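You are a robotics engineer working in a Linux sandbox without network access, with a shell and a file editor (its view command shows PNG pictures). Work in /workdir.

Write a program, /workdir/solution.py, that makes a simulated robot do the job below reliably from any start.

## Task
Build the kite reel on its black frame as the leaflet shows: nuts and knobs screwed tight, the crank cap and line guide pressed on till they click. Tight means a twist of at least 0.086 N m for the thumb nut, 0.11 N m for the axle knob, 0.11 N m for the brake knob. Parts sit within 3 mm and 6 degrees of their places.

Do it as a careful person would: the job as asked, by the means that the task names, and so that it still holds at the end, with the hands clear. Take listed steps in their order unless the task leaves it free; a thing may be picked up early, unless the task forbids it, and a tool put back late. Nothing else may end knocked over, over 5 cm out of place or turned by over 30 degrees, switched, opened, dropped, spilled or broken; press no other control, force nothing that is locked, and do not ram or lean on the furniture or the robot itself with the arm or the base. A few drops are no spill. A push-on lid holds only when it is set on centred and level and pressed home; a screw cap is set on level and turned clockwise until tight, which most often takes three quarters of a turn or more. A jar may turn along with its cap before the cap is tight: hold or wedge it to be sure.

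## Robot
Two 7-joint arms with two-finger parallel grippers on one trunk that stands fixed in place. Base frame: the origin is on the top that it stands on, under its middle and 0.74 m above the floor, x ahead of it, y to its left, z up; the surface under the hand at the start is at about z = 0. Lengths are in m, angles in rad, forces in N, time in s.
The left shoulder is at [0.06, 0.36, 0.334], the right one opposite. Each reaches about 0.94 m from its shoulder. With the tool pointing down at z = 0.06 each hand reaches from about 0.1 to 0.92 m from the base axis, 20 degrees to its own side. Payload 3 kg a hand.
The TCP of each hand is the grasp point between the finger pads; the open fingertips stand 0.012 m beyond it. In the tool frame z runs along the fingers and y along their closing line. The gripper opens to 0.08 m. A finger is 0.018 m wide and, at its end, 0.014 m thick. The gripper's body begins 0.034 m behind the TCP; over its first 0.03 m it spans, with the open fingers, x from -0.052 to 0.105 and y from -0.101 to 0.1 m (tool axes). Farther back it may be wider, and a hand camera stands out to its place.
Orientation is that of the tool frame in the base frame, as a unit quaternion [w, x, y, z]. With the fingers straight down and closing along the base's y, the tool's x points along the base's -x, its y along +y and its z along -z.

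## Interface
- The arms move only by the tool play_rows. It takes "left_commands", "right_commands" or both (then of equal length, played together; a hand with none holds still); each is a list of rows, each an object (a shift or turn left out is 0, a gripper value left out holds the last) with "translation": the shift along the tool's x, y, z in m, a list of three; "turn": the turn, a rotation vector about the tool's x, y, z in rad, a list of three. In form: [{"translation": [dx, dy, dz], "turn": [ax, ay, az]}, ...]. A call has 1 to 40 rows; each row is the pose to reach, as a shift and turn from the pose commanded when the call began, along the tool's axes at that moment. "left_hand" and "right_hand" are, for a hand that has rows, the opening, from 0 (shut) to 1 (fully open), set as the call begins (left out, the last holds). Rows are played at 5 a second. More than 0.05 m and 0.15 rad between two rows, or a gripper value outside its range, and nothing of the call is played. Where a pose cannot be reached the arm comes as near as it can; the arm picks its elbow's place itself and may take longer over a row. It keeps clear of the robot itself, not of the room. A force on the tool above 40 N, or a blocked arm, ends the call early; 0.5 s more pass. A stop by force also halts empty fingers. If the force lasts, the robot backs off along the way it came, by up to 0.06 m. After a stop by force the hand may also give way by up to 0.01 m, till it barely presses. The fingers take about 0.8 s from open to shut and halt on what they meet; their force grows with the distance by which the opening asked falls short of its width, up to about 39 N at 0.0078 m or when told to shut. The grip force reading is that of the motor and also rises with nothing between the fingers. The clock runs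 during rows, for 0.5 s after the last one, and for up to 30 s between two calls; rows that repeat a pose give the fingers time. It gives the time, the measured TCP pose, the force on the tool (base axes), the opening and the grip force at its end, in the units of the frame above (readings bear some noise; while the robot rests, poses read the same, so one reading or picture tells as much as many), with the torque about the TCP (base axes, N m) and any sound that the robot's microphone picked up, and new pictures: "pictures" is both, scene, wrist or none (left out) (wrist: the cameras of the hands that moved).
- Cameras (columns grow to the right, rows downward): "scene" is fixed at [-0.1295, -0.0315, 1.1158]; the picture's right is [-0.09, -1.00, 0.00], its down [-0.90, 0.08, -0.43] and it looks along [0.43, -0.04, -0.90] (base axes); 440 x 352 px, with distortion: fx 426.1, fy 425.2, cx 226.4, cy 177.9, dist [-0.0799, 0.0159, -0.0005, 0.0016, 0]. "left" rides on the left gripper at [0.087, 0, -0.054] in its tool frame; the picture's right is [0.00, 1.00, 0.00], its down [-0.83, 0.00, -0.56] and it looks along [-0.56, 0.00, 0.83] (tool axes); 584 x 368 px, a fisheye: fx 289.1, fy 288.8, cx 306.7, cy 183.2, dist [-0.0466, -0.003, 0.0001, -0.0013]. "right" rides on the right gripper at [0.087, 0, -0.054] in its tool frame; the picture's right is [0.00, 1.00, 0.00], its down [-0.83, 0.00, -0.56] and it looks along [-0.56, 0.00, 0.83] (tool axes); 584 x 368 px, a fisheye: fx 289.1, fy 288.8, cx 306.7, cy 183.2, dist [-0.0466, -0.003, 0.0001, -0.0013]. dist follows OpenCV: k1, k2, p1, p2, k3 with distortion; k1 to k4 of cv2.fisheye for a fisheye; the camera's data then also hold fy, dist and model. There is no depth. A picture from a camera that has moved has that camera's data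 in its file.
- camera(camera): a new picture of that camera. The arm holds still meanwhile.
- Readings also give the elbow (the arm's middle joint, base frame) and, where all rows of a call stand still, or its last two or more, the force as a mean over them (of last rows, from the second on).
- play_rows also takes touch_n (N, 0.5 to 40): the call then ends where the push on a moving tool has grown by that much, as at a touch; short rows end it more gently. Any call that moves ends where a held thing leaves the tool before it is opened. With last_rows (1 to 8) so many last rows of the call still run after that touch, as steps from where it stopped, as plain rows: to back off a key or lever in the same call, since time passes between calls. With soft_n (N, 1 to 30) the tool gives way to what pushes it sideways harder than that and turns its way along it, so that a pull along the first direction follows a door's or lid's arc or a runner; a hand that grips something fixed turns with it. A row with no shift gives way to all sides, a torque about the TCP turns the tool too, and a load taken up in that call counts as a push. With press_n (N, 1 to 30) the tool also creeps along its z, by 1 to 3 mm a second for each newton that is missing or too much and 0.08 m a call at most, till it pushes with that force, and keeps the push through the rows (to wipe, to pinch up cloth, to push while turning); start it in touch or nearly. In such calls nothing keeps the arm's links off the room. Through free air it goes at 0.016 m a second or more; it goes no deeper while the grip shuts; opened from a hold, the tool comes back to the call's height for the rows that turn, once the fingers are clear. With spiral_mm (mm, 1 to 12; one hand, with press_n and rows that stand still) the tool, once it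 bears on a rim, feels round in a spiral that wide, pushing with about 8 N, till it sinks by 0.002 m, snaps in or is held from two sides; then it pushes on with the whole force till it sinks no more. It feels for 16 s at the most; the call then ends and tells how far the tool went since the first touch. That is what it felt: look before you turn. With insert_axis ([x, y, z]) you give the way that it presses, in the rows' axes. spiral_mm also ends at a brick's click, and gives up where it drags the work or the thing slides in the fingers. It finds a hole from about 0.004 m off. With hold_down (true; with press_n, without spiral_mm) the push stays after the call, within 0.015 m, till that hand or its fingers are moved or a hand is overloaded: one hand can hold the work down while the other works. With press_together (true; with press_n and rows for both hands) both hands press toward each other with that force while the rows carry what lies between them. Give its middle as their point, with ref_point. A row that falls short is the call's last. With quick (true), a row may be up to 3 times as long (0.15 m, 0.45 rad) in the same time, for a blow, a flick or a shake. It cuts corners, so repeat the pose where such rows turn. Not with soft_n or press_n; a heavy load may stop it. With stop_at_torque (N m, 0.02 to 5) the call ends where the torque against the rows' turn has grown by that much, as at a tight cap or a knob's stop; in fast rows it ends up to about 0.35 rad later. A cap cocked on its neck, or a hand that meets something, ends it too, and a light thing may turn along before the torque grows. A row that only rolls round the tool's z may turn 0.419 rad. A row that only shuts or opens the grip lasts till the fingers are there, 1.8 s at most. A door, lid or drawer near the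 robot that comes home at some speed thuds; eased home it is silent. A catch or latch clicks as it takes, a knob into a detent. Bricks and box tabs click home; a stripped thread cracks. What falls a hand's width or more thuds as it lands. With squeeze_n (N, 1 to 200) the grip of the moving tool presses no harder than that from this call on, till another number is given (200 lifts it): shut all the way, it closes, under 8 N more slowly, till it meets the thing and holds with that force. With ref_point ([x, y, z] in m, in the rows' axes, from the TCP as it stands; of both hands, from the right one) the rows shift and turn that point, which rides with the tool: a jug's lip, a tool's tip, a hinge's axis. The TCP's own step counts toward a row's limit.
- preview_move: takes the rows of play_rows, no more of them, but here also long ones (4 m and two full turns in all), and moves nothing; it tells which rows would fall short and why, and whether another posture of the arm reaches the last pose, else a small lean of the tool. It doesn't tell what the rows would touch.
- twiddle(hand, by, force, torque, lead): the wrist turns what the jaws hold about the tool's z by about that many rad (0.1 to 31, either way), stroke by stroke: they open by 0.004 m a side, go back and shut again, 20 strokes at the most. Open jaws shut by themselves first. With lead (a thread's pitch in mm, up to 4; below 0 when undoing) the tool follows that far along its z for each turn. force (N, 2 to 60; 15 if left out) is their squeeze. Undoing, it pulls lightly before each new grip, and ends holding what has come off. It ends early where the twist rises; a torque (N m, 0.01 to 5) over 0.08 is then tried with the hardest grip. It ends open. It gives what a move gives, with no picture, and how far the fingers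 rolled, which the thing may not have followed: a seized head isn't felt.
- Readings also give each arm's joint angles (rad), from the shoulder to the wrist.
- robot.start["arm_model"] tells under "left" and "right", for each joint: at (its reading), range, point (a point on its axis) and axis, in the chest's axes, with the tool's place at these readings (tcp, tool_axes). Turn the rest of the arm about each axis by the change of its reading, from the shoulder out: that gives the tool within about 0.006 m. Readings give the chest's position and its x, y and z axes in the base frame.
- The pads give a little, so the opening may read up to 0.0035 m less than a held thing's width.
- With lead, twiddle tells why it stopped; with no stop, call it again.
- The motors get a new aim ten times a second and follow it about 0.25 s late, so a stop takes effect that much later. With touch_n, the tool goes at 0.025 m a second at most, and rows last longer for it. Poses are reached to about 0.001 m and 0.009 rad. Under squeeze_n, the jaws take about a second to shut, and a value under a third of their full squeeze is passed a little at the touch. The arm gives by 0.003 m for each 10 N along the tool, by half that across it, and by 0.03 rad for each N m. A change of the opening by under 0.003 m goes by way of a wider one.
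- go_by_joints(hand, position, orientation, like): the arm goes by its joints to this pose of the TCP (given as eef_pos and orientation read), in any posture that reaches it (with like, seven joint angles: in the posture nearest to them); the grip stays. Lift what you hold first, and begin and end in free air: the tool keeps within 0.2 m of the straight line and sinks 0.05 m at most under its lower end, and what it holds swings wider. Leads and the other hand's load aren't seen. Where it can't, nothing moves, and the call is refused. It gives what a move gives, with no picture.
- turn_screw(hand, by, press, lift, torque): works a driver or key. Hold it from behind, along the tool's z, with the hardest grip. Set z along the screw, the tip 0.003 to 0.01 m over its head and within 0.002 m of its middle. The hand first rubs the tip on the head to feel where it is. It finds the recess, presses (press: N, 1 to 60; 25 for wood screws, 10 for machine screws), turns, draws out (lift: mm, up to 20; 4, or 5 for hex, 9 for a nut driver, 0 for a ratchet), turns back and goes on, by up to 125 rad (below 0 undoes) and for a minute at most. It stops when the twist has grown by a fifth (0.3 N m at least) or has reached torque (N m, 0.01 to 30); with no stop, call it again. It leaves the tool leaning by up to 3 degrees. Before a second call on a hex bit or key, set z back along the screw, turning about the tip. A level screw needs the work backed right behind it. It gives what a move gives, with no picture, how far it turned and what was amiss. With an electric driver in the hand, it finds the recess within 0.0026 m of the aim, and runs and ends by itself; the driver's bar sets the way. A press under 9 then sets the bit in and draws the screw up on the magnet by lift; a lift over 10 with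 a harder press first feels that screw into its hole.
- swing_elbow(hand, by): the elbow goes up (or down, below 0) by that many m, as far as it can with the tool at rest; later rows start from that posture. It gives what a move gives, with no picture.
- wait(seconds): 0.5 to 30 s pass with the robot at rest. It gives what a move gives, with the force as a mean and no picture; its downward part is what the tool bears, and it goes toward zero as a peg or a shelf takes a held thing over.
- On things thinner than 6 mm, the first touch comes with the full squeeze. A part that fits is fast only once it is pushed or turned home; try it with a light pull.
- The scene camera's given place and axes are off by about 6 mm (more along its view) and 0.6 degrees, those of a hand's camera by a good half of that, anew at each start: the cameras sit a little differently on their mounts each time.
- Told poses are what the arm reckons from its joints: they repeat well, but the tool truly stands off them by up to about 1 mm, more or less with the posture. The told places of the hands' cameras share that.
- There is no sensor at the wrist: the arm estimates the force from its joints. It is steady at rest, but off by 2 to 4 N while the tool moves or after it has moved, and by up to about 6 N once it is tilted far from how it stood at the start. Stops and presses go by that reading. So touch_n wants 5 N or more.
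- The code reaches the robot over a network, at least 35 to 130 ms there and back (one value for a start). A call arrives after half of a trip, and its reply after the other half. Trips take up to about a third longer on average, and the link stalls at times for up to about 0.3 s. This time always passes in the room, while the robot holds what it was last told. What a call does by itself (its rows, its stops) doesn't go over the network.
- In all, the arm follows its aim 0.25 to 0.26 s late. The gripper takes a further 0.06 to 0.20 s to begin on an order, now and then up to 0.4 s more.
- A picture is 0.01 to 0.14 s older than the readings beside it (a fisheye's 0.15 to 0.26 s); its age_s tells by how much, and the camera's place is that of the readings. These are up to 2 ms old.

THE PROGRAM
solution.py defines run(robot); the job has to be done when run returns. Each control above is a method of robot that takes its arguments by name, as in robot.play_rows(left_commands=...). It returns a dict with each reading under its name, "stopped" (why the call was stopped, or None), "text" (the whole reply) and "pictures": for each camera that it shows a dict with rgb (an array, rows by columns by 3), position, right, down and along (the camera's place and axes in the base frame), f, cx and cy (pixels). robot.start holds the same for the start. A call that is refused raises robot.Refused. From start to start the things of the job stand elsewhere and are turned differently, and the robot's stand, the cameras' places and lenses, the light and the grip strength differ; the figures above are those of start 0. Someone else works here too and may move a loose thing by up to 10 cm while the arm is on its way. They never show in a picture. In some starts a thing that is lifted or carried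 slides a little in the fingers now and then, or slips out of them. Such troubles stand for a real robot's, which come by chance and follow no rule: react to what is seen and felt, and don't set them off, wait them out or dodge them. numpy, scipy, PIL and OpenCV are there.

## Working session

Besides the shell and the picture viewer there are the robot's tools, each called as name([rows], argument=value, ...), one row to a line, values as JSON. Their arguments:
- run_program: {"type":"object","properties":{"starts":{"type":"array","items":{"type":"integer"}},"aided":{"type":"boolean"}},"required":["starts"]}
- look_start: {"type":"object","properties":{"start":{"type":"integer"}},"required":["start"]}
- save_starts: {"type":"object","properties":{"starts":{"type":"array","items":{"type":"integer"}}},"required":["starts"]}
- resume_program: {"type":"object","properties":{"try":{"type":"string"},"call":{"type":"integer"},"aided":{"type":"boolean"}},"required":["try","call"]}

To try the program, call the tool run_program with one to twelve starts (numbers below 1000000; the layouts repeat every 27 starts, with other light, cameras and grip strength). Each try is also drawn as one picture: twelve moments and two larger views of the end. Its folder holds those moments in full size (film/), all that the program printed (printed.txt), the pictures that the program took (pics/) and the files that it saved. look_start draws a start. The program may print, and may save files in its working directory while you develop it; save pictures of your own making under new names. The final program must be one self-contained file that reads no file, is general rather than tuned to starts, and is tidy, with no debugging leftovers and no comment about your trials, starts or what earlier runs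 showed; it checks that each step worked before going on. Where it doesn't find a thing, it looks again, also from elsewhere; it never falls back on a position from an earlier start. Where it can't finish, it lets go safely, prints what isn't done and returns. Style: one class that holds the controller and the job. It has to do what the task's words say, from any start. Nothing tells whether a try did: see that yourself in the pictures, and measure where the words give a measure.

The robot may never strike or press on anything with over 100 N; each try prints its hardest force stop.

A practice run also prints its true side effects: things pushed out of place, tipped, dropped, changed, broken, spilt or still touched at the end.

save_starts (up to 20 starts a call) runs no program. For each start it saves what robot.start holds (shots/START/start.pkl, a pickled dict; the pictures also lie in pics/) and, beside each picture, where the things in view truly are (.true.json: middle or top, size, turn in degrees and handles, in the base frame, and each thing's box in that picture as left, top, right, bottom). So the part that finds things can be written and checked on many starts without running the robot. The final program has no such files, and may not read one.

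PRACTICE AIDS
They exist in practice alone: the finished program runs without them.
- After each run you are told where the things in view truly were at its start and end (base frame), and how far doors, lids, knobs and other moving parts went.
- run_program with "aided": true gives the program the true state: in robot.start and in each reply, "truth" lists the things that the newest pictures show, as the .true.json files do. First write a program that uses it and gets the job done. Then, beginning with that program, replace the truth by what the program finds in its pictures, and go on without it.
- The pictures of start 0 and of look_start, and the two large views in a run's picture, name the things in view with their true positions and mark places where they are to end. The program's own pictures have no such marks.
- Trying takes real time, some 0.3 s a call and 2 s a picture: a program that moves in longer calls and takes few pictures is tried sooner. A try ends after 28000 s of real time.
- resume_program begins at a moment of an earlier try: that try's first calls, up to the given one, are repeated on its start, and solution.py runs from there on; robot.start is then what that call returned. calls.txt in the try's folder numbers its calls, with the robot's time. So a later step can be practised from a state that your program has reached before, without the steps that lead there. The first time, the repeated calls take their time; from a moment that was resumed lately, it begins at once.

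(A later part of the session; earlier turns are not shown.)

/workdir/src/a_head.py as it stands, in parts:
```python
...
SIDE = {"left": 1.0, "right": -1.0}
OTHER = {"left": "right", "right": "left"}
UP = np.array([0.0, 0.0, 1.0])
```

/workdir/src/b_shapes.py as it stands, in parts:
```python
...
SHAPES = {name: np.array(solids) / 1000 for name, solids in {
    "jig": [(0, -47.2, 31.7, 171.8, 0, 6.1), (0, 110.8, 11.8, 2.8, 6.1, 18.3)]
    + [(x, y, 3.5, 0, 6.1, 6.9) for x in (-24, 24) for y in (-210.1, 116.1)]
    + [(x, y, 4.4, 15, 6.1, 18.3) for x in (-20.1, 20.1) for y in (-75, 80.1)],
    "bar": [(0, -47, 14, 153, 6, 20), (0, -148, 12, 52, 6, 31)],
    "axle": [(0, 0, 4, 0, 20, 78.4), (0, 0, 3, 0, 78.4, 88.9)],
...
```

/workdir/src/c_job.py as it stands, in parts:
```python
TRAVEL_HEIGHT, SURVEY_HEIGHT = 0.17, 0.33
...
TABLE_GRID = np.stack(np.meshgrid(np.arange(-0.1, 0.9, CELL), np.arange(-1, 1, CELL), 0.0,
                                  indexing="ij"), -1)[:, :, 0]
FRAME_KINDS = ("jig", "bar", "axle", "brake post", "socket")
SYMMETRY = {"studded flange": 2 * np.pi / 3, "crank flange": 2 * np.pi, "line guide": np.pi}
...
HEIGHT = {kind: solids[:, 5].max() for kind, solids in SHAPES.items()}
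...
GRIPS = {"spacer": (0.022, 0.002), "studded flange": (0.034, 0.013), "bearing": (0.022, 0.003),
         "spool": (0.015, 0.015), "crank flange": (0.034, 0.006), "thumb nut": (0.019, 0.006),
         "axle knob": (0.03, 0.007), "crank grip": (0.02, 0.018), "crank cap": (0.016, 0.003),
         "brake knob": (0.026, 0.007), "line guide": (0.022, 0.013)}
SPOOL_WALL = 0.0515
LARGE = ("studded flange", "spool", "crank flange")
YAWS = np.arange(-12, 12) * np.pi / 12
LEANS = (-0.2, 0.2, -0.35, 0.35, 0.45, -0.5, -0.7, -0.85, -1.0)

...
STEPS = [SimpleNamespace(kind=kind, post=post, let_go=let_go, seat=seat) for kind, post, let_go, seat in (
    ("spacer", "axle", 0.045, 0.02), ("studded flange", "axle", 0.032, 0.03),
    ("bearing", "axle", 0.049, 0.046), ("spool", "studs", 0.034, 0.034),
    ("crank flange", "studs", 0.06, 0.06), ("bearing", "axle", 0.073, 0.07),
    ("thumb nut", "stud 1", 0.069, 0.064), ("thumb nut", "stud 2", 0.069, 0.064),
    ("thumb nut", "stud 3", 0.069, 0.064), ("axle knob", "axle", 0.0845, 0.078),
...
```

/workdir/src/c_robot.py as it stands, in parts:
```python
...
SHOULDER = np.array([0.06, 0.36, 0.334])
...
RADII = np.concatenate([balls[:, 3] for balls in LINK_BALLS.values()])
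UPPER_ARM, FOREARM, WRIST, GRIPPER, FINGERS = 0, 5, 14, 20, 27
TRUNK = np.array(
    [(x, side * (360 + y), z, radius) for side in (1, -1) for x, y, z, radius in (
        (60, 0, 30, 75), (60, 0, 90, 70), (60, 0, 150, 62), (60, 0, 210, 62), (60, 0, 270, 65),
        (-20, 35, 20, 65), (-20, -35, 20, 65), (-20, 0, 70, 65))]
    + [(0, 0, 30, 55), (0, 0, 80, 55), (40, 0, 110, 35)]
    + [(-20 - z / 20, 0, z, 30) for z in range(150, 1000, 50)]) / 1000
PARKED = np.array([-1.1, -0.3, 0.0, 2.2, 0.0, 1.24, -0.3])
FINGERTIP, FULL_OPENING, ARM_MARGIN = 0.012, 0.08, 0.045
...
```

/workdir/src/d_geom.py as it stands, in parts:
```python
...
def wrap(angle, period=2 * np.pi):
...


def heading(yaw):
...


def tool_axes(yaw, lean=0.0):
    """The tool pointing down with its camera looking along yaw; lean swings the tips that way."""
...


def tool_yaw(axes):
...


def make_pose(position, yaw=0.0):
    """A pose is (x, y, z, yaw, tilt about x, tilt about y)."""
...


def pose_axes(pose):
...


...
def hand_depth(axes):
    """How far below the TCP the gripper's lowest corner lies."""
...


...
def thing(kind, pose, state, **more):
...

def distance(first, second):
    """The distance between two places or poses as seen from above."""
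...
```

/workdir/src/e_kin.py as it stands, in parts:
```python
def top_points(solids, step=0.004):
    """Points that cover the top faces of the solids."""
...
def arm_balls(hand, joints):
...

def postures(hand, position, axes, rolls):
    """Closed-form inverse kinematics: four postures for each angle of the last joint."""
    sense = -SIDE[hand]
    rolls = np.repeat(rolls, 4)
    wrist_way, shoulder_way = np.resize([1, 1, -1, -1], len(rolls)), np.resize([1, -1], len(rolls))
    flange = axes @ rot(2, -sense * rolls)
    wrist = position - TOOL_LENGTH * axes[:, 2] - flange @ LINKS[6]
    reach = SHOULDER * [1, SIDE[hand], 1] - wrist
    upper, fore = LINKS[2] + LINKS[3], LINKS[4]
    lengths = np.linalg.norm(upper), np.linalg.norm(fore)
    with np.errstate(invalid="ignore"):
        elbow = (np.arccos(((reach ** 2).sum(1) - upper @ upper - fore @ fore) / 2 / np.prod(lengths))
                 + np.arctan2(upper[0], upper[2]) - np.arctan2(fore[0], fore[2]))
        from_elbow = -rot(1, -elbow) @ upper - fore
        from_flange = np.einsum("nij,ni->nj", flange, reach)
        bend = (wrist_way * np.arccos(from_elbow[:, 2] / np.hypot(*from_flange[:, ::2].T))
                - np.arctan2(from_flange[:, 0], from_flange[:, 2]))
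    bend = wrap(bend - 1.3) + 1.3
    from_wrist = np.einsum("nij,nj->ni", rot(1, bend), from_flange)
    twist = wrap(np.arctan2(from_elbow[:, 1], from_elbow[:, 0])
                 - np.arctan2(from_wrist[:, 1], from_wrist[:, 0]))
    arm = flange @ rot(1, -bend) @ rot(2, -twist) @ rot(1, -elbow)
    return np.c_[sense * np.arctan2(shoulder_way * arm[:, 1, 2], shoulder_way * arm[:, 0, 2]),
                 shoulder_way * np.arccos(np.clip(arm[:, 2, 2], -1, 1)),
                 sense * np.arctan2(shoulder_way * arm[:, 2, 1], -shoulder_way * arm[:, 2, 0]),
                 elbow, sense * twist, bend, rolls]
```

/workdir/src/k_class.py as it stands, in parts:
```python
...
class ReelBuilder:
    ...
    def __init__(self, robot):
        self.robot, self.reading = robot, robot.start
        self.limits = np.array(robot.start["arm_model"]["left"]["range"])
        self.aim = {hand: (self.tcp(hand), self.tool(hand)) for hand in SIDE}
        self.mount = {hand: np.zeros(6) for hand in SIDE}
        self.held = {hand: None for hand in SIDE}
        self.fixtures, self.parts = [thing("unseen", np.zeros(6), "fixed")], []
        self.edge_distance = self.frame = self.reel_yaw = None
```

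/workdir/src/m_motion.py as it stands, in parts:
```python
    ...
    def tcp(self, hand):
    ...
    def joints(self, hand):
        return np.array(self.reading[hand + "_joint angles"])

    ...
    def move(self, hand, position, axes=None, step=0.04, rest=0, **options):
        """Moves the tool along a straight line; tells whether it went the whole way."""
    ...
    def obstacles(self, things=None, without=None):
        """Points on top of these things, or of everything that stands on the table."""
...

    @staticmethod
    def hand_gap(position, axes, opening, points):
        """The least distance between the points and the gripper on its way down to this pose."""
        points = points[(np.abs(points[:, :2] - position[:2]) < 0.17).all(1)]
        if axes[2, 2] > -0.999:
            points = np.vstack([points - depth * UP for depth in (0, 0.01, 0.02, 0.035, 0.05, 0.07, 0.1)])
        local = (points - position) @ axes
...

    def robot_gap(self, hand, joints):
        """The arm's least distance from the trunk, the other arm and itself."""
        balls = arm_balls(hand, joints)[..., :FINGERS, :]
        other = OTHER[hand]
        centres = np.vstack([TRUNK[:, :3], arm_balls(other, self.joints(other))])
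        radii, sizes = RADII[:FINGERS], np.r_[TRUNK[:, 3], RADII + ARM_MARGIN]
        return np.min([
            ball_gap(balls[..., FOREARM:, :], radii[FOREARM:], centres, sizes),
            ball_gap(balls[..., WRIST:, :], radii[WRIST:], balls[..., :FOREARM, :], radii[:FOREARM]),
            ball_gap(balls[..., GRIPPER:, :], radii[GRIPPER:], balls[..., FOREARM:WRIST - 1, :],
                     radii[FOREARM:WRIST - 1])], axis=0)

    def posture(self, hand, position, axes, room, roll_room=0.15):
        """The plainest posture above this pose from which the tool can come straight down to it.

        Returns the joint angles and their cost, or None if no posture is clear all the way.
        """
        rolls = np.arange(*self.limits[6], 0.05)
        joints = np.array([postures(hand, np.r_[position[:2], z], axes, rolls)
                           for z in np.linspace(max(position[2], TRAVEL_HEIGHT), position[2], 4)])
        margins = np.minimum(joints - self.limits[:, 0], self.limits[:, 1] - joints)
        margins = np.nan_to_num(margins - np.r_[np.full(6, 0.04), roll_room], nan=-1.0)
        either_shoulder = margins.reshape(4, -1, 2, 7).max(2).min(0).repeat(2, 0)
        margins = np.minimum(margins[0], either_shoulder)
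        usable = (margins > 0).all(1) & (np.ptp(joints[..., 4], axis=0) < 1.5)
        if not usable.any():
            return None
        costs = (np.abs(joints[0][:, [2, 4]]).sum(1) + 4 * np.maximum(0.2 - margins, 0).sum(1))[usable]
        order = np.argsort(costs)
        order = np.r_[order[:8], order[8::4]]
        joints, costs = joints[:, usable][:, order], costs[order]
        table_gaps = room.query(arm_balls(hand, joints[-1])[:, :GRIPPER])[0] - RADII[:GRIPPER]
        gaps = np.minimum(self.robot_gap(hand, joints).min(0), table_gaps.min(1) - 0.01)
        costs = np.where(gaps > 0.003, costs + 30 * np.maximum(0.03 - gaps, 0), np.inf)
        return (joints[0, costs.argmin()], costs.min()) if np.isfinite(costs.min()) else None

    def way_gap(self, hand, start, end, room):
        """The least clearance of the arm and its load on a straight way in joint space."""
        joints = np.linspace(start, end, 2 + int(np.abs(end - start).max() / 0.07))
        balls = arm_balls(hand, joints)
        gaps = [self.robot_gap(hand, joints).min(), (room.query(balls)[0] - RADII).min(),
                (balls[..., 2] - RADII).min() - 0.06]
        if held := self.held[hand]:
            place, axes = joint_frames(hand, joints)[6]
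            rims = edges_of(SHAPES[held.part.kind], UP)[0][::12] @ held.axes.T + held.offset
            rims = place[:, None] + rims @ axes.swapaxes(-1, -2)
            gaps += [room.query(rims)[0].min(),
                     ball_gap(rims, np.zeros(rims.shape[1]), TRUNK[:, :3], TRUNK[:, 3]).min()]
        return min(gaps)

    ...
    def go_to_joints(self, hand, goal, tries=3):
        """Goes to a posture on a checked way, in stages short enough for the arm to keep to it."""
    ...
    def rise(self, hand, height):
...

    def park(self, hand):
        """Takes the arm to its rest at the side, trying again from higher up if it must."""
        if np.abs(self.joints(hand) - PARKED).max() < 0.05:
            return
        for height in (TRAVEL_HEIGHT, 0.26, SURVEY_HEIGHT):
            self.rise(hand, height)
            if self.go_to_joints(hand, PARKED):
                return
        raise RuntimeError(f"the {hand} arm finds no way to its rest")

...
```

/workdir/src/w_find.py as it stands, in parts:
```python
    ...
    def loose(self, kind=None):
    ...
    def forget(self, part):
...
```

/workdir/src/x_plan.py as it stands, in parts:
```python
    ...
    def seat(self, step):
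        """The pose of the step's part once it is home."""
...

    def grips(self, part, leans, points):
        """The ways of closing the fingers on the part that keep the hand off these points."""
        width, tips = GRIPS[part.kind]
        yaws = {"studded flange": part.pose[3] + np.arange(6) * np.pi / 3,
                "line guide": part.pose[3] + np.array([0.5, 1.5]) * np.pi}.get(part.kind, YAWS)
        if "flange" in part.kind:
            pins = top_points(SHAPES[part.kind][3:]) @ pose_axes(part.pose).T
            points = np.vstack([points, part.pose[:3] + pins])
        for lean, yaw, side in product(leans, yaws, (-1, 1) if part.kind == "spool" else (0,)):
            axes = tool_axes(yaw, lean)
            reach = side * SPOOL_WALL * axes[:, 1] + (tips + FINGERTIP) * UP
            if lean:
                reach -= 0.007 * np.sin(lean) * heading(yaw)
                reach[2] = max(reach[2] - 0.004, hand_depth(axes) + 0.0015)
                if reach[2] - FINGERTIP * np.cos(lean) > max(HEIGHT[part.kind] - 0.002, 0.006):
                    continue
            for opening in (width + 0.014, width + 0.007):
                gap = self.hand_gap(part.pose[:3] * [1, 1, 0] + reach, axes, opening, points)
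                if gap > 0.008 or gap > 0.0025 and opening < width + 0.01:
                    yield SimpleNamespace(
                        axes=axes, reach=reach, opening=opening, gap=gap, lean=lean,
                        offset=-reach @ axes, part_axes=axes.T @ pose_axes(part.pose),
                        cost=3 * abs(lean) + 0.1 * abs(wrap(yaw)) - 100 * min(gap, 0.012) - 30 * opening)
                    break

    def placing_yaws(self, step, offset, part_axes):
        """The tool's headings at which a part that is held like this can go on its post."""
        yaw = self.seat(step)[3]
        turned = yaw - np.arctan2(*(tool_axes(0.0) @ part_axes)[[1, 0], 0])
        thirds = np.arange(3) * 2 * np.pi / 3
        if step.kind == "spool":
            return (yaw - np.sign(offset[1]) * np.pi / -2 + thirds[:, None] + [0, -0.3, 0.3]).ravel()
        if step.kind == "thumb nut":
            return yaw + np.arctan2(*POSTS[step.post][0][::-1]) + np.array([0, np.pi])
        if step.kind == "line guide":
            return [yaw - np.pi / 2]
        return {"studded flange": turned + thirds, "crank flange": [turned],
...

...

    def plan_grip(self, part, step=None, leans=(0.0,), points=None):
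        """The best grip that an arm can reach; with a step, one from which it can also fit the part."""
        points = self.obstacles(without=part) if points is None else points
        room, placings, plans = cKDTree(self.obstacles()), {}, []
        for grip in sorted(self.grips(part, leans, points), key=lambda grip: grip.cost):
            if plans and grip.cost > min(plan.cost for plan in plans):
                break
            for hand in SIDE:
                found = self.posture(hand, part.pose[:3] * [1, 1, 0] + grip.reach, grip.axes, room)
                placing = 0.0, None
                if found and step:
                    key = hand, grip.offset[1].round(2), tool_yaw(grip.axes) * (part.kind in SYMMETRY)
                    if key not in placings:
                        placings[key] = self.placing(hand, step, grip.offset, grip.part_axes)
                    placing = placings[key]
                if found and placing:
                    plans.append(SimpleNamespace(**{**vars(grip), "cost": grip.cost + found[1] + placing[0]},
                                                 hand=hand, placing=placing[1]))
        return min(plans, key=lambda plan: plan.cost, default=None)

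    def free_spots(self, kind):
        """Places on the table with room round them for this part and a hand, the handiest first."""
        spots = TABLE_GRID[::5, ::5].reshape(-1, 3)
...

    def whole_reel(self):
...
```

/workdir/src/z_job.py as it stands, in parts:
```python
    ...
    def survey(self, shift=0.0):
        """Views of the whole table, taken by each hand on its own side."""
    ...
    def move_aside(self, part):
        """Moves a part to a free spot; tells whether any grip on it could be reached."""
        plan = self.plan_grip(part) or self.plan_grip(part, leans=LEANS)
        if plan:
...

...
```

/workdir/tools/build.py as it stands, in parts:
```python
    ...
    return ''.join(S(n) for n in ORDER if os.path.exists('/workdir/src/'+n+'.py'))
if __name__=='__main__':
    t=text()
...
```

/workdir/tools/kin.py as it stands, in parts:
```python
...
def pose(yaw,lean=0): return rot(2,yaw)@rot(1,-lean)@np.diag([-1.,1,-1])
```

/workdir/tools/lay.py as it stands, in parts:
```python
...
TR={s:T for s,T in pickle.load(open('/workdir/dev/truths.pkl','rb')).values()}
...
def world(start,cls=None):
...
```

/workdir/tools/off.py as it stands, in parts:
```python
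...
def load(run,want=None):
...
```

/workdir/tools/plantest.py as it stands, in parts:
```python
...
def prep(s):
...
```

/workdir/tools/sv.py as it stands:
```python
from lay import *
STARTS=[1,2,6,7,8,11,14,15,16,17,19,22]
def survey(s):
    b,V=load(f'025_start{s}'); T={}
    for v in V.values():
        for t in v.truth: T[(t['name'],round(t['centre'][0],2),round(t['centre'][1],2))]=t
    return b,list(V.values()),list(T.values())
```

```bash
cat /tmp/p1.txt /tmp/p2.txt
```

```text
0 pre ['bearing', 'crank grip', 'line guide'] ['CRANK GRIP [ 0.24 -0.06] aside l lean -0.35 c1.0', 'LINE GUIDE [ 0.23 -0.11] aside l lean 0.35 c0.5'] 32
1 pre ['line guide'] ['AXLE KNOB [ 0.19 -0.41] aside r lean -0.85 c0.7', 'LINE GUIDE [ 0.44 -0.06] NONE'] 21
2 pre ['bearing', 'crank grip', 'thumb nut', 'thumb nut', 'crank cap'] ['crank flange:r c0.9 g13', 'BEARING [ 0.27 -0.19] NONE', 'thumb nut:r c0.1 g23', 'THUMB NUT [ 0.18 -0.24] NONE', 'THUMB NUT [ 0.22 -0.28] aside r lean -0.5 c2.8', 'CRANK GRIP [ 0.16 -0.2 ] aside l lean 0.2 c-1.0', 'CRANK CAP [ 0.26 -0.12] NONE', 'brake knob:r c0.5 g25', 'LINE GUIDE [ 0.08 -0.06] aside l lean 0.45 c0.9'] 59
3 pre ['line guide'] ['SPACER [0.25 0.33] aside r lean 0.35 c1.7', 'BEARING [ 0.24 -0.37] aside l lean 0.35 c-0.2', 'thumb nut:l c-0.8 g4', 'THUMB NUT [ 0.23 -0.3 ] aside l lean 0.35 c-0.0', 'CRANK GRIP [0.3  0.34] aside r lean -0.35 c-0.5', 'BRAKE KNOB [ 0.29 -0.49] aside r lean -0.35 c-0.8', 'LINE GUIDE [ 0.24 -0.13] NONE'] 34
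4 pre ['crank grip'] ['CRANK FLANGE [ 0.32 -0.4 ] aside l lean 0.2 c-1.3', 'BEARING [ 0.13 -0.19] aside l lean 0.2 c-1.0', 'AXLE KNOB [ 0.22 -0.29] aside l lean 0.35 c-0.1', 'CRANK GRIP [ 0.24 -0.06] aside r lean -0.35 c1.0', 'LINE GUIDE [0.22 0.31] aside l lean -0.7 c0.8'] 36
5 pre ['bearing', 'crank grip', 'thumb nut', 'crank cap'] ['SPACER [0.24 0.52] aside l lean -0.5 c-0.2', 'studded flange:l c1.3 g7', 'BEARING [0.2  0.19] aside r lean -0.35 c-0.1', 'THUMB NUT [0.46 0.25] aside r lean -0.35 c0.8', 'CRANK GRIP [0.41 0.21] NONE', 'CRANK CAP [0.41 0.27] NONE', 'line guide:l c1.4 g25'] 76
6 pre ['thumb nut', 'brake knob', 'line guide'] ['BEARING [0.13 0.24] NONE', 'BEARING [ 0.03 -0.25] aside l lean 0.35 c3.0', 'THUMB NUT [ 0.25 -0.09] aside l lean 0.35 c0.8', 'THUMB NUT [ 0.22 -0.33] aside l lean 0.35 c0.3', 'crank grip:r c0.4 g25', 'CRANK CAP [0.13 0.2 ] aside r lean 0.2 c-0.6', 'BRAKE KNOB [ 0.39 -0.08] NONE', 'LINE GUIDE [ 0.18 -0.12] aside r lean -0.5 c1.6'] 68
7 pre ['bearing', 'thumb nut', 'line guide'] ['BEARING [ 0.26 -0.16] aside l lean 0.35 c1.3', 'THUMB NUT [ 0.4  -0.17] aside l lean 0.35 c-0.0', 'THUMB NUT [ 0.16 -0.28] aside r lean -0.85 c1.5', 'brake knob:l c0.5 g22', 'LINE GUIDE [ 0.46 -0.05] aside l lean -0.2 c-0.5'] 52
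Traceback (most recent call last):
  File "/workdir/tools/plantest.py", line 13, in <module>
    b=prep(s); t0=time.time(); out=[]
  File "/workdir/tools/plantest.py", line 4, in prep
    b=world(s); b.fixtures.pop(0); b.frame=make_pose(b.A); b.reel_yaw=np.pi
                                                     ^^^
AttributeError: 'ReelBuilder' object has no attribute 'A'
14 pre ['bearing', 'crank grip', 'crank cap'] ['STUDDED FLANGE [0.21 0.49] NONE', 'CRANK FLANGE [ 0.14 -0.21] aside l lean 0.35 c-0.3', 'BEARING [0.21 0.11] aside r lean 0.2 c-0.2', 'axle knob:l c0.7 g25', 'CRANK GRIP [0.2  0.16] aside r lean 0.35 c0.8', 'CRANK CAP [0.36 0.29] aside l lean -0.35 c-0.8', 'LINE GUIDE [ 0.23 -0.05] aside l lean 0.0 c-1.6'] 59
15 pre ['line guide'] ['bearing:r c0.1 g25', 'THUMB NUT [ 0.03 -0.2 ] aside l lean 0.2 c-0.5', 'BRAKE KNOB [ 0.17 -0.25] aside l lean 0.45 c0.1', 'LINE GUIDE [ 0.42 -0.02] NONE'] 27
16 pre ['bearing'] ['SPACER [0.18 0.5 ] aside l lean -0.5 c2.1', 'studded flange:r c0.6 g7', 'BEARING [0.19 0.03] aside r lean 0.2 c-0.5', 'THUMB NUT [ 0.26 -0.38] aside l lean -0.2 c-0.6', 'LINE GUIDE [0.07 0.2 ] aside r lean 0.2 c0.6'] 26
17 pre ['bearing', 'bearing', 'line guide'] ['SPOOL [0.23 0.46] aside l lean -0.5 c0.4', 'BEARING [0.41 0.  ] aside l lean 0.35 c0.0', 'AXLE KNOB [ 0.22 -0.35] aside l lean 0.35 c0.0', 'brake knob:r c0.2 g25', 'LINE GUIDE [ 0.45 -0.08] NONE'] 32
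18 pre ['bearing', 'bearing', 'crank grip', 'crank cap'] ['SPACER [0.06 0.24] aside r lean 0.45 c2.5', 'SPOOL [0.22 0.43] aside l lean -0.7 c0.7', 'CRANK FLANGE [ 0.26 -0.32] aside l lean 0.2 c-1.3', 'BEARING [ 0.17 -0.09] aside l lean -0.5 c1.7', 'thumb nut:l c0.6 g12', 'THUMB NUT [ 0.05 -0.24] aside l lean 0.45 c0.1', 'CRANK GRIP [ 0.18 -0.02] NONE', 'CRANK CAP [0.14 0.03] NONE', 'LINE GUIDE [0.03 0.15] aside r lean -0.7 c1.6'] 72
19 pre ['bearing', 'thumb nut', 'thumb nut'] ['THUMB NUT [ 0.27 -0.03] NONE', 'THUMB NUT [ 0.43 -0.11] NONE', 'CRANK CAP [0.1  0.02] aside r lean 0.45 c0.5'] 62
20 pre ['bearing', 'thumb nut', 'axle knob'] ['SPACER [ 0.2  -0.21] aside l lean 0.2 c-1.1', 'BEARING [0.1  0.02] aside r lean 0.45 c0.3', 'THUMB NUT [ 0.25 -0.3 ] aside l lean -0.35 c1.3', 'AXLE KNOB [ 0.27 -0.17] NONE', 'CRANK CAP [0.16 0.26] aside l lean -0.85 c1.2', 'brake knob:r c0.2 g25', 'LINE GUIDE [0.11 0.22] NONE'] 54
21 pre ['crank grip', 'axle knob'] ['BEARING [ 0.19 -0.32] NONE', 'AXLE KNOB [ 0.28 -0.04] aside l lean -0.5 c1.3', 'CRANK GRIP [0.25 0.04] aside r lean 0.45 c2.4', 'CRANK CAP [0.23 0.27] aside r lean 0.2 c-0.3', 'BRAKE KNOB [ 0.3  -0.46] aside r lean -0.35 c-0.8'] 56
22 pre ['bearing'] ['THUMB NUT [ 0.26 -0.4 ] aside l lean -0.2 c-0.8', 'AXLE KNOB [ 0.11 -0.19] aside l lean 0.2 c-1.3', 'CRANK GRIP [0.14 0.22] aside r lean 0.35 c-0.3'] 21
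23 pre ['line guide'] ['spacer:l c0.7 g17', 'bearing:l c-0.4 g3', 'CRANK GRIP [0.23 0.48] aside l lean -0.5 c0.1', 'CRANK CAP [0.23 0.42] aside l lean -0.7 c0.6', 'LINE GUIDE [ 0.27 -0.03] aside l lean 0.2 c-0.6'] 21
24 pre ['thumb nut'] ['bearing:r c0.1 g25', 'THUMB NUT [ 0.1 -0.2] aside l lean 0.2 c-0.8', 'THUMB NUT [ 0.43 -0.15] aside l lean -0.2 c-0.3', 'CRANK GRIP [0.3  0.36] aside l lean -0.35 c-0.4', 'CRANK CAP [0.14 0.21] aside r lean 0.35 c-0.2'] 41
25 pre ['thumb nut', 'axle knob', 'line guide'] ['bearing:r c1.0 g25', 'SPOOL [0.23 0.44] aside l lean -0.5 c0.4', 'BEARING [0.29 0.35] aside l lean -0.5 c-0.3', 'THUMB NUT [ 0.25 -0.43] aside l lean -0.35 c-0.4', 'THUMB NUT [ 0.4  -0.16] aside l lean 0.2 c-0.6', 'THUMB NUT [ 0.18 -0.54] aside r lean -0.5 c0.1', 'AXLE KNOB [ 0.41 -0.11] aside l lean 0.35 c-0.9', 'crank cap:r c0.4 g25', 'LINE GUIDE [0.46 0.01] aside r lean -0.2 c-1.2'] 55
```

```bash
cd /workdir/tools; pkill -f plantest; cat > _a.py <<'E'
from plantest import *
b=prep(0); room=cKDTree(np.array([[9,9,9.]])); print(b.limits)
t0=time.time()
for x in np.arange(.55,0,-.04):
    row=''
    for y in np.arange(.72,-.5,-.04):
        n=sum(bool(b.posture('left',np.array([x,y,.018]),tool_axes(a),room)) for a in YAWS[::6])
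        row+=str(n) if n else '.'
    print(f'{x:.2f}',row)
print(time.time()-t0)
E
python3 _a.py
```

```text
[[-2.86  2.86]
 [-1.73  1.73]
 [-2.86  2.86]
 [ 0.1   3.04]
 [-2.86  2.86]
 [-0.58  3.12]
 [-3.65  2.08]]
0.55 4444444444444444444444443......
0.51 44444444444444444444444444.....
0.47 444444444444444444444444444....
0.43 444444444444444444444444444....
0.39 4444444444444444444444444444...
0.35 4444444444444444444444444444...
0.31 4444444.....4444444444444444...
0.27 44444.........44444444444211...
0.23 4444...........444444444.......
0.19 4442...........24444444........
0.15 444.............4111442........
0.11 444.............2...242........
0.07 444..................12........
0.03 444..................14........
16.112321138381958
```

```bash
cd /workdir; python3 - <<'E'
p='src/m_motion.py'; t=open(p).read()
t=t.replace('''    def robot_gap(self, hand, joints):
        """The arm's least distance from the trunk, the other arm and itself."""
        balls = arm_balls(hand, joints)[..., :FINGERS, :]
        other = OTHER[hand]
        centres = np.vstack([TRUNK[:, :3], arm_balls(other, self.joints(other))])
''','''    @staticmethod
    def robot_gap(hand, joints, other_joints):
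        """The arm's least distance from the trunk, the other arm and itself."""
        balls = arm_balls(hand, joints)[..., :FINGERS, :]
        centres = np.vstack([TRUNK[:, :3], arm_balls(OTHER[hand], other_joints)])
''')
t=t.replace("gaps = np.minimum(self.robot_gap(hand, joints).min(0), table_gaps.min(1) - 0.01)","""robot_gaps = self.robot_gap(hand, joints, rest_posture(OTHER[hand], position))
        gaps = np.minimum(robot_gaps.min(0), table_gaps.min(1) - 0.01)""")
t=t.replace("gaps = [self.robot_gap(hand, joints).min(), (room.query(balls)[0] - RADII).min(),\n                (balls[..., 2] - RADII).min() - 0.06]","gaps = [self.robot_gap(hand, joints, self.joints(OTHER[hand])).min(),\n                (room.query(balls)[0] - RADII).min(), (balls[..., 2] - RADII).min() - 0.06]")
a=t.index("    def park(")
t=t[:a]+'''    def park(self, hand, rest=PARKED):
        """Takes the arm to its rest at the side, trying again from higher up if it must."""
        if np.abs(self.joints(hand) - rest).max() < 0.2:
            return
        if rest_posture(hand, self.tcp(OTHER[hand])) is not PARKED and hand in self.resting:
            self.park(OTHER[hand])
        for height in (TRAVEL_HEIGHT, 0.26, SURVEY_HEIGHT):
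            self.rise(hand, height)
            if self.go_to_joints(hand, rest):
                self.resting.add(hand)
                return
        raise RuntimeError(f"the {hand} arm finds no way to its rest")

    def travel(self, hand, position, axes, above=0.0, roll_room=0.15):
        """Takes the tool over the things on the table and down to this pose, or to above it."""
        found = self.posture(hand, position, axes, cKDTree(self.obstacles()), roll_room)
        if not found:
            return False
        rest = rest_posture(OTHER[hand], position)
        if rest is not PARKED or OTHER[hand] not in self.resting:
            self.park(OTHER[hand], rest)
        self.rise(hand, TRAVEL_HEIGHT)
        self.resting.discard(hand)
        return (self.go_to_joints(hand, found[0])
                and (position[2] >= TRAVEL_HEIGHT or self.move(hand, position + above * UP, axes)))

'''
open(p,'w').write(t)
p='src/k_class.py'; t=open(p).read()
t=t.replace("        self.held = {hand: None for hand in SIDE}\n","        self.held, self.resting = {hand: None for hand in SIDE}, set()\n")
open(p,'w').write(t)
p='src/e_kin.py'; t=open(p).read()
t=t.replace('''def postures(''','''def rest_posture(hand, work):
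    """The arm's rest while the other works there; close by, the shoulder turns its narrow side to it."""
    ahead, across = work[0] - SHOULDER[0], SHOULDER[1] - SIDE[hand] * work[1]
    if np.hypot(ahead, across) > 0.3:
        return PARKED
    facing = np.arctan2(across, ahead)
    swing = wrap(facing + 1.1, np.pi) - 1.1
    return np.array([swing, -0.15 * np.cos(facing - swing), -1.4 - swing, 1.9, 0.0, 1.24, -0.3])


def postures(''')
open(p,'w').write(t)
p='src/x_plan.py'; t=open(p).read()
a=t.index("    def grips("); b=t.index("    def placing_yaws")
t=t[:a]+'''    def grips(self, part, lean, points):
        """The ways of closing the fingers on the part that keep the hand off these points."""
        width, tips = GRIPS[part.kind]
        yaws = {"studded flange": part.pose[3] + np.arange(6) * np.pi / 3,
                "line guide": part.pose[3] + np.array([0.5, 1.5]) * np.pi}.get(part.kind, YAWS)
        if "flange" in part.kind:
            pins = top_points(SHAPES[part.kind][3:]) @ pose_axes(part.pose).T
            points = np.vstack([points, part.pose[:3] + pins])
        sine, cosine = abs(np.sin(lean)), np.cos(lean)
        corner, depth = FINGERTIP * sine - 0.009 * cosine, FINGERTIP * cosine + 0.009 * sine
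        height = max(tips + (depth if lean else FINGERTIP), hand_depth(tool_axes(0.0, lean)) + 0.002)
        sides = (-1, 1) if part.kind == "spool" else (0,)
        for yaw, side, beyond in product(yaws, sides, (0.001, 0.005) if lean else (0.0,)):
            axes, ahead = tool_axes(yaw, lean), max(corner, 0.0) + beyond
            if height - depth + (ahead - corner) * sine / cosine > max(tips + 0.004, HEIGHT[part.kind] - 0.002):
                continue
            reach = side * SPOOL_WALL * axes[:, 1] + height * UP - np.sign(lean) * ahead * heading(yaw)
            for opening in (width + 0.014, width + 0.007):
                gap = self.hand_gap(part.pose[:3] * [1, 1, 0] + reach, axes, opening, points)
                if gap > 0.008 or gap > 0.0025 and opening < width + 0.01:
                    yield SimpleNamespace(
                        axes=axes, reach=reach, opening=opening, gap=gap, lean=lean,
                        offset=-reach @ axes, part_axes=axes.T @ pose_axes(part.pose),
                        cost=3 * abs(lean) + 0.1 * abs(wrap(yaw)) + 150 * beyond
                        + 100 * max(0.012 - gap, 0) + 30 * (width + 0.014 - opening))
                    break

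'''+t[b:]
a=t.index("    def plan_grip("); b=t.index("    def free_spots")
t=t[:a]+'''    def plan_grip(self, part, step=None, leans=(0.0,), points=None):
        """The best grip that an arm can reach; with a step, one from which it can also fit the part."""
        points = self.obstacles(without=part) if points is None else points
        room, placings, best = cKDTree(self.obstacles()), {}, SimpleNamespace(cost=np.inf, hand=None)
        for lean in leans:
            grips = self.grips(part, lean, points) if 3 * abs(lean) < best.cost else []
            for grip, hand in product(sorted(grips, key=lambda grip: grip.cost), SIDE):
                found = grip.cost < best.cost and self.posture(
                    hand, part.pose[:3] * [1, 1, 0] + grip.reach, grip.axes, room)
                placing = 0.0, None
                if found and step:
                    key = hand, grip.offset[1].round(2), tool_yaw(grip.axes) * (part.kind in SYMMETRY)
                    if key not in placings:
                        placings[key] = self.placing(hand, step, grip.offset, grip.part_axes)
                    placing = placings[key]
                if found and placing and (cost := grip.cost + found[1] + placing[0]) < best.cost:
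                    best = SimpleNamespace(**{**vars(grip), "cost": cost}, hand=hand, placing=placing[1])
        return best if best.hand else None

'''+t[b:]
open(p,'w').write(t)
p='src/c_job.py'; t=open(p).read()
t=t.replace("LEANS = (-0.2, 0.2, -0.35, 0.35, 0.45, -0.5, -0.7, -0.85, -1.0)","LEANS = (0.0, -0.2, 0.2, -0.35, 0.35, 0.42, -0.5, -0.6, -0.7, -0.8, -0.9, -1.0)")
open(p,'w').write(t)
p='src/z_job.py'; t=open(p).read()
t=t.replace("self.plan_grip(part) or self.plan_grip(part, leans=LEANS)","self.plan_grip(part, leans=LEANS)")
open(p,'w').write(t)
E
cd tools; cat > plantest.py <<'E'
from lay import *
import time
from sv import survey, STARTS
def full_truth():
    D={}
    for s,T in TR.items():
        for t in T: D.setdefault(s%27,{}).setdefault((t['name'],round(t['centre'][0],2),round(t['centre'][1],2)),t)
    for s in STARTS:
        for t in survey(s)[2]: D[s].setdefault((t['name'],round(t['centre'][0],2),round(t['centre'][1],2)),t)
    return {s:list(d.values()) for s,d in D.items()}
import os
if not os.path.exists('/workdir/dev/layouts.pkl'): pickle.dump(full_truth(),open('/workdir/dev/layouts.pkl','wb'))
TR.update(pickle.load(open('/workdir/dev/layouts.pkl','rb')))
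def prep(s):
    b=world(s); b.fixtures.pop(0); b.frame=make_pose(b.A); b.reel_yaw=np.pi
    b.fixtures.sort(key=lambda f:(FRAME_KINDS+('stand','leaflet')).index(f.kind))
    y=TABLE_GRID[...,1]-b.A[1]; x=TABLE_GRID[...,0]
    b.edge_distance=np.maximum(0,np.min([y+.65,.65-y,x+.08,b.A[0]+.42-x],0))
    for h in SIDE: b.reading=dict(b.reading,**{h+'_joint angles':PARKED.tolist()})
    return b
def desc(p,pl): return f'{p.kind}({p.pose[0]:.2f},{p.pose[1]:.2f})'+(f'{pl.hand[0]}{pl.lean:+.2f} c{pl.cost:.1f}' if pl else ' NONE')
if __name__=='__main__':
  for s in map(int,sys.argv[1:]):
    b=prep(s); t0=time.time(); out=[]; n=len(b.parts)
    pts=b.obstacles(b.fixtures+b.whole_reel())
    for p in b.loose():
        if p.kind not in LARGE+('spacer',) and distance(p.pose,b.frame)<.2 and not b.plan_grip(p,points=pts):
            pl=b.plan_grip(p,leans=LEANS); out.append('PRE '+desc(p,pl))
            if pl: b.forget(p)
    for st in STEPS:
        P=b.loose(st.kind); f=thing(st.kind,b.seat(st),'fitted',step=st)
        if P:
            o=[(pl,p) for p in P if (pl:=b.plan_grip(p,st))]
            if o:
                pl,p=min(o,key=lambda e:e[0].cost)
                if pl.cost>3: out.append('ok '+desc(p,pl))
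            else:
                p=P[0]; out.append(desc(p,b.plan_grip(p,leans=LEANS)))
            b.forget(p)
        b.parts.append(f)
    print(s,n,'; '.join(out),f'[{time.time()-t0:.0f}s]',flush=True)
E
python3 plantest.py; export OMP_NUM_THREADS=1 OPENBLAS_NUM_THREADS=1; (python3 plantest.py 0 1 2 3 4 5 6 7 8 9 10 11 12 13 > /tmp/p1.txt 2>&1 &) ; timeout 500 python3 plantest.py 14 15 16 17 18 19 20 21 22 23 24 25 26 > /tmp/p2.txt 2>&1; sleep 20; cat /tmp/p1.txt /tmp/p2.txt
```

```text
0 14 PRE bearing(0.50,-0.06)r+0.00 c0.0; PRE crank grip(0.24,-0.06)l+0.00 c0.3; PRE line guide(0.23,-0.11)l+0.00 c0.1 [13s]
1 14 PRE line guide(0.44,-0.06)l+0.00 c0.3; thumb nut(0.08,-0.23)l+0.35 c1.5; axle knob(0.19,-0.41)l+0.42 c2.8; ok crank cap(0.20,0.30)r+0.00 c3.2 [28s]
2 15 PRE bearing(0.27,-0.19)l+0.00 c0.0; PRE crank cap(0.26,-0.12)l+0.00 c1.2; PRE crank cap(0.26,-0.13)l+0.00 c0.1; ok spacer(0.07,0.15)r+0.00 c3.0; ok crank flange(0.34,-0.45)r+0.00 c3.5; line guide(0.08,-0.06)l-0.80 c4.2 [21s]
3 14 PRE line guide(0.24,-0.13)l+0.20 c1.1; ok spacer(0.25,0.33)r+0.00 c3.2; brake knob(0.29,-0.49)r-0.35 c1.8 [20s]
4 14 PRE crank grip(0.24,-0.06)l+0.00 c0.1; crank flange(0.32,-0.40)l+0.20 c0.9; ok line guide(0.22,0.31)r+0.00 c6.0 [17s]
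5 14 PRE crank grip(0.41,0.21)l+0.00 c0.0; PRE thumb nut(0.46,0.25)r+0.00 c0.1; PRE crank cap(0.41,0.27)r+0.00 c0.1; spacer(0.23,0.52)l-0.50 c2.2; ok studded flange(0.36,0.45)l+0.00 c4.0; ok line guide(0.39,0.60)l+0.00 c3.7 [19s]
6 14 PRE thumb nut(0.25,-0.09)l+0.00 c0.1; PRE brake knob(0.39,-0.09)l+0.00 c0.2; PRE line guide(0.18,-0.12)l+0.00 c0.3; bearing(0.13,0.24)r+0.20 c1.5; bearing(0.03,-0.25)l+0.35 c2.6 [27s]
7 14 PRE bearing(0.26,-0.15)l+0.00 c0.0; PRE thumb nut(0.40,-0.17)l+0.00 c0.1; PRE line guide(0.46,-0.05)l+0.00 c0.0; thumb nut(0.17,-0.28)l+0.20 c1.8 [21s]
8 15 PRE thumb nut(0.29,0.12)r+0.00 c1.3; ok studded flange(0.34,0.40)l+0.00 c4.1; thumb nut(0.12,-0.24)l+0.20 c1.5 [26s]
9 14 PRE line guide(0.41,0.11)r+0.00 c1.5; studded flange(0.19,0.53)l-0.50 c4.2; crank cap(0.24,0.39)r-0.50 c2.5 [21s]
Traceback (most recent call last):
  File "/workdir/tools/plantest.py", line 24, in <module>
    b=prep(s); t0=time.time(); out=[]; n=len(b.parts)
  File "/workdir/tools/plantest.py", line 15, in prep
    b=world(s); b.fixtures.pop(0); b.frame=make_pose(b.A); b.reel_yaw=np.pi
                                                     ^^^
AttributeError: 'ReelBuilder' object has no attribute 'A'
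14 14 PRE bearing(0.21,0.11)r+0.00 c1.2; PRE crank grip(0.20,0.15)r+0.00 c0.0; PRE crank cap(0.36,0.29)r+0.00 c0.4; studded flange(0.21,0.49)l-0.50 c5.4; ok crank flange(0.14,-0.21)l+0.00 c4.0; ok thumb nut(0.10,0.08)r+0.00 c3.3; ok axle knob(0.30,-0.20)l+0.00 c3.3 [19s]
15 14 PRE line guide(0.41,-0.03)l+0.00 c0.3 [15s]
16 14 PRE bearing(0.19,0.03)r+0.00 c0.2; spacer(0.18,0.50)l-0.60 c3.7; ok line guide(0.07,0.20)r+0.00 c3.1 [19s]
17 14 PRE bearing(0.42,-0.04)l+0.00 c0.1; PRE bearing(0.41,0.00)r+0.00 c0.0; PRE line guide(0.45,-0.08)l-0.80 c4.8; PRE crank cap(0.24,0.07)r+0.00 c0.2; spool(0.23,0.46)l-0.50 c2.6; ok axle knob(0.21,-0.35)l+0.00 c4.2 [27s]
18 13 PRE bearing(0.13,-0.07)l+0.00 c0.6; PRE bearing(0.17,-0.09)l+0.00 c1.0; PRE crank grip(0.18,-0.01)l+0.00 c0.3; PRE crank cap(0.14,0.03)r+0.00 c0.9; spacer(0.07,0.24)r+0.35 c2.9; spool(0.22,0.43)r-0.50 c2.7; thumb nut(0.05,-0.24)l+0.35 c2.0; line guide(0.03,0.15)r-0.35 c3.1 [46s]
19 14 PRE bearing(0.43,0.07)r+0.00 c0.0; PRE thumb nut(0.27,-0.03)r+0.00 c0.1; PRE thumb nut(0.43,-0.11)l+0.00 c1.0; thumb nut(0.19,-0.52)r-0.50 c2.5; crank cap(0.10,0.03)r+0.42 c3.3 [46s]
20 13 PRE bearing(0.42,-0.22)l+0.00 c0.0; PRE axle knob(0.27,-0.17)l+0.00 c0.2; bearing(0.10,0.02)r+0.42 c3.1; crank cap(0.16,0.26)r+0.20 c1.9; line guide(0.11,0.21) NONE [34s]
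21 14 PRE crank grip(0.25,0.04)l+0.00 c0.1; PRE axle knob(0.28,-0.04)r+0.00 c1.0; bearing(0.19,-0.32)l+0.20 c1.7; brake knob(0.30,-0.46)l+0.35 c1.5 [18s]
22 14 PRE bearing(0.45,0.15)r+0.00 c0.1; bearing(0.06,0.51)l-0.80 c3.3 [17s]
23 14 PRE line guide(0.27,-0.03)r+0.00 c1.2; crank grip(0.23,0.48)l-0.50 c2.5; crank cap(0.23,0.42)l-0.60 c2.8 [23s]
24 14 PRE thumb nut(0.43,-0.15)l+0.00 c0.1 [15s]
25 14 PRE thumb nut(0.40,-0.16)l+0.00 c0.7; PRE axle knob(0.41,-0.11)l+0.00 c0.1; PRE line guide(0.46,0.01)l+0.00 c0.1; spool(0.23,0.44)l-0.50 c2.7; ok bearing(0.34,-0.40)r+0.00 c3.2; thumb nut(0.25,-0.43)l+0.20 c1.5; thumb nut(0.18,-0.54)r-0.50 c2.5 [33s]
26 14 PRE bearing(0.27,0.40)r-0.35 c2.7; PRE crank grip(0.40,0.22)r+0.00 c0.1; PRE thumb nut(0.41,0.17)r+0.00 c0.3; ok studded flange(0.41,0.48)l+0.00 c3.4; bearing(0.20,0.48)l-0.60 c2.8; crank cap(0.11,0.67)l-0.20 c1.3 [29s]
```

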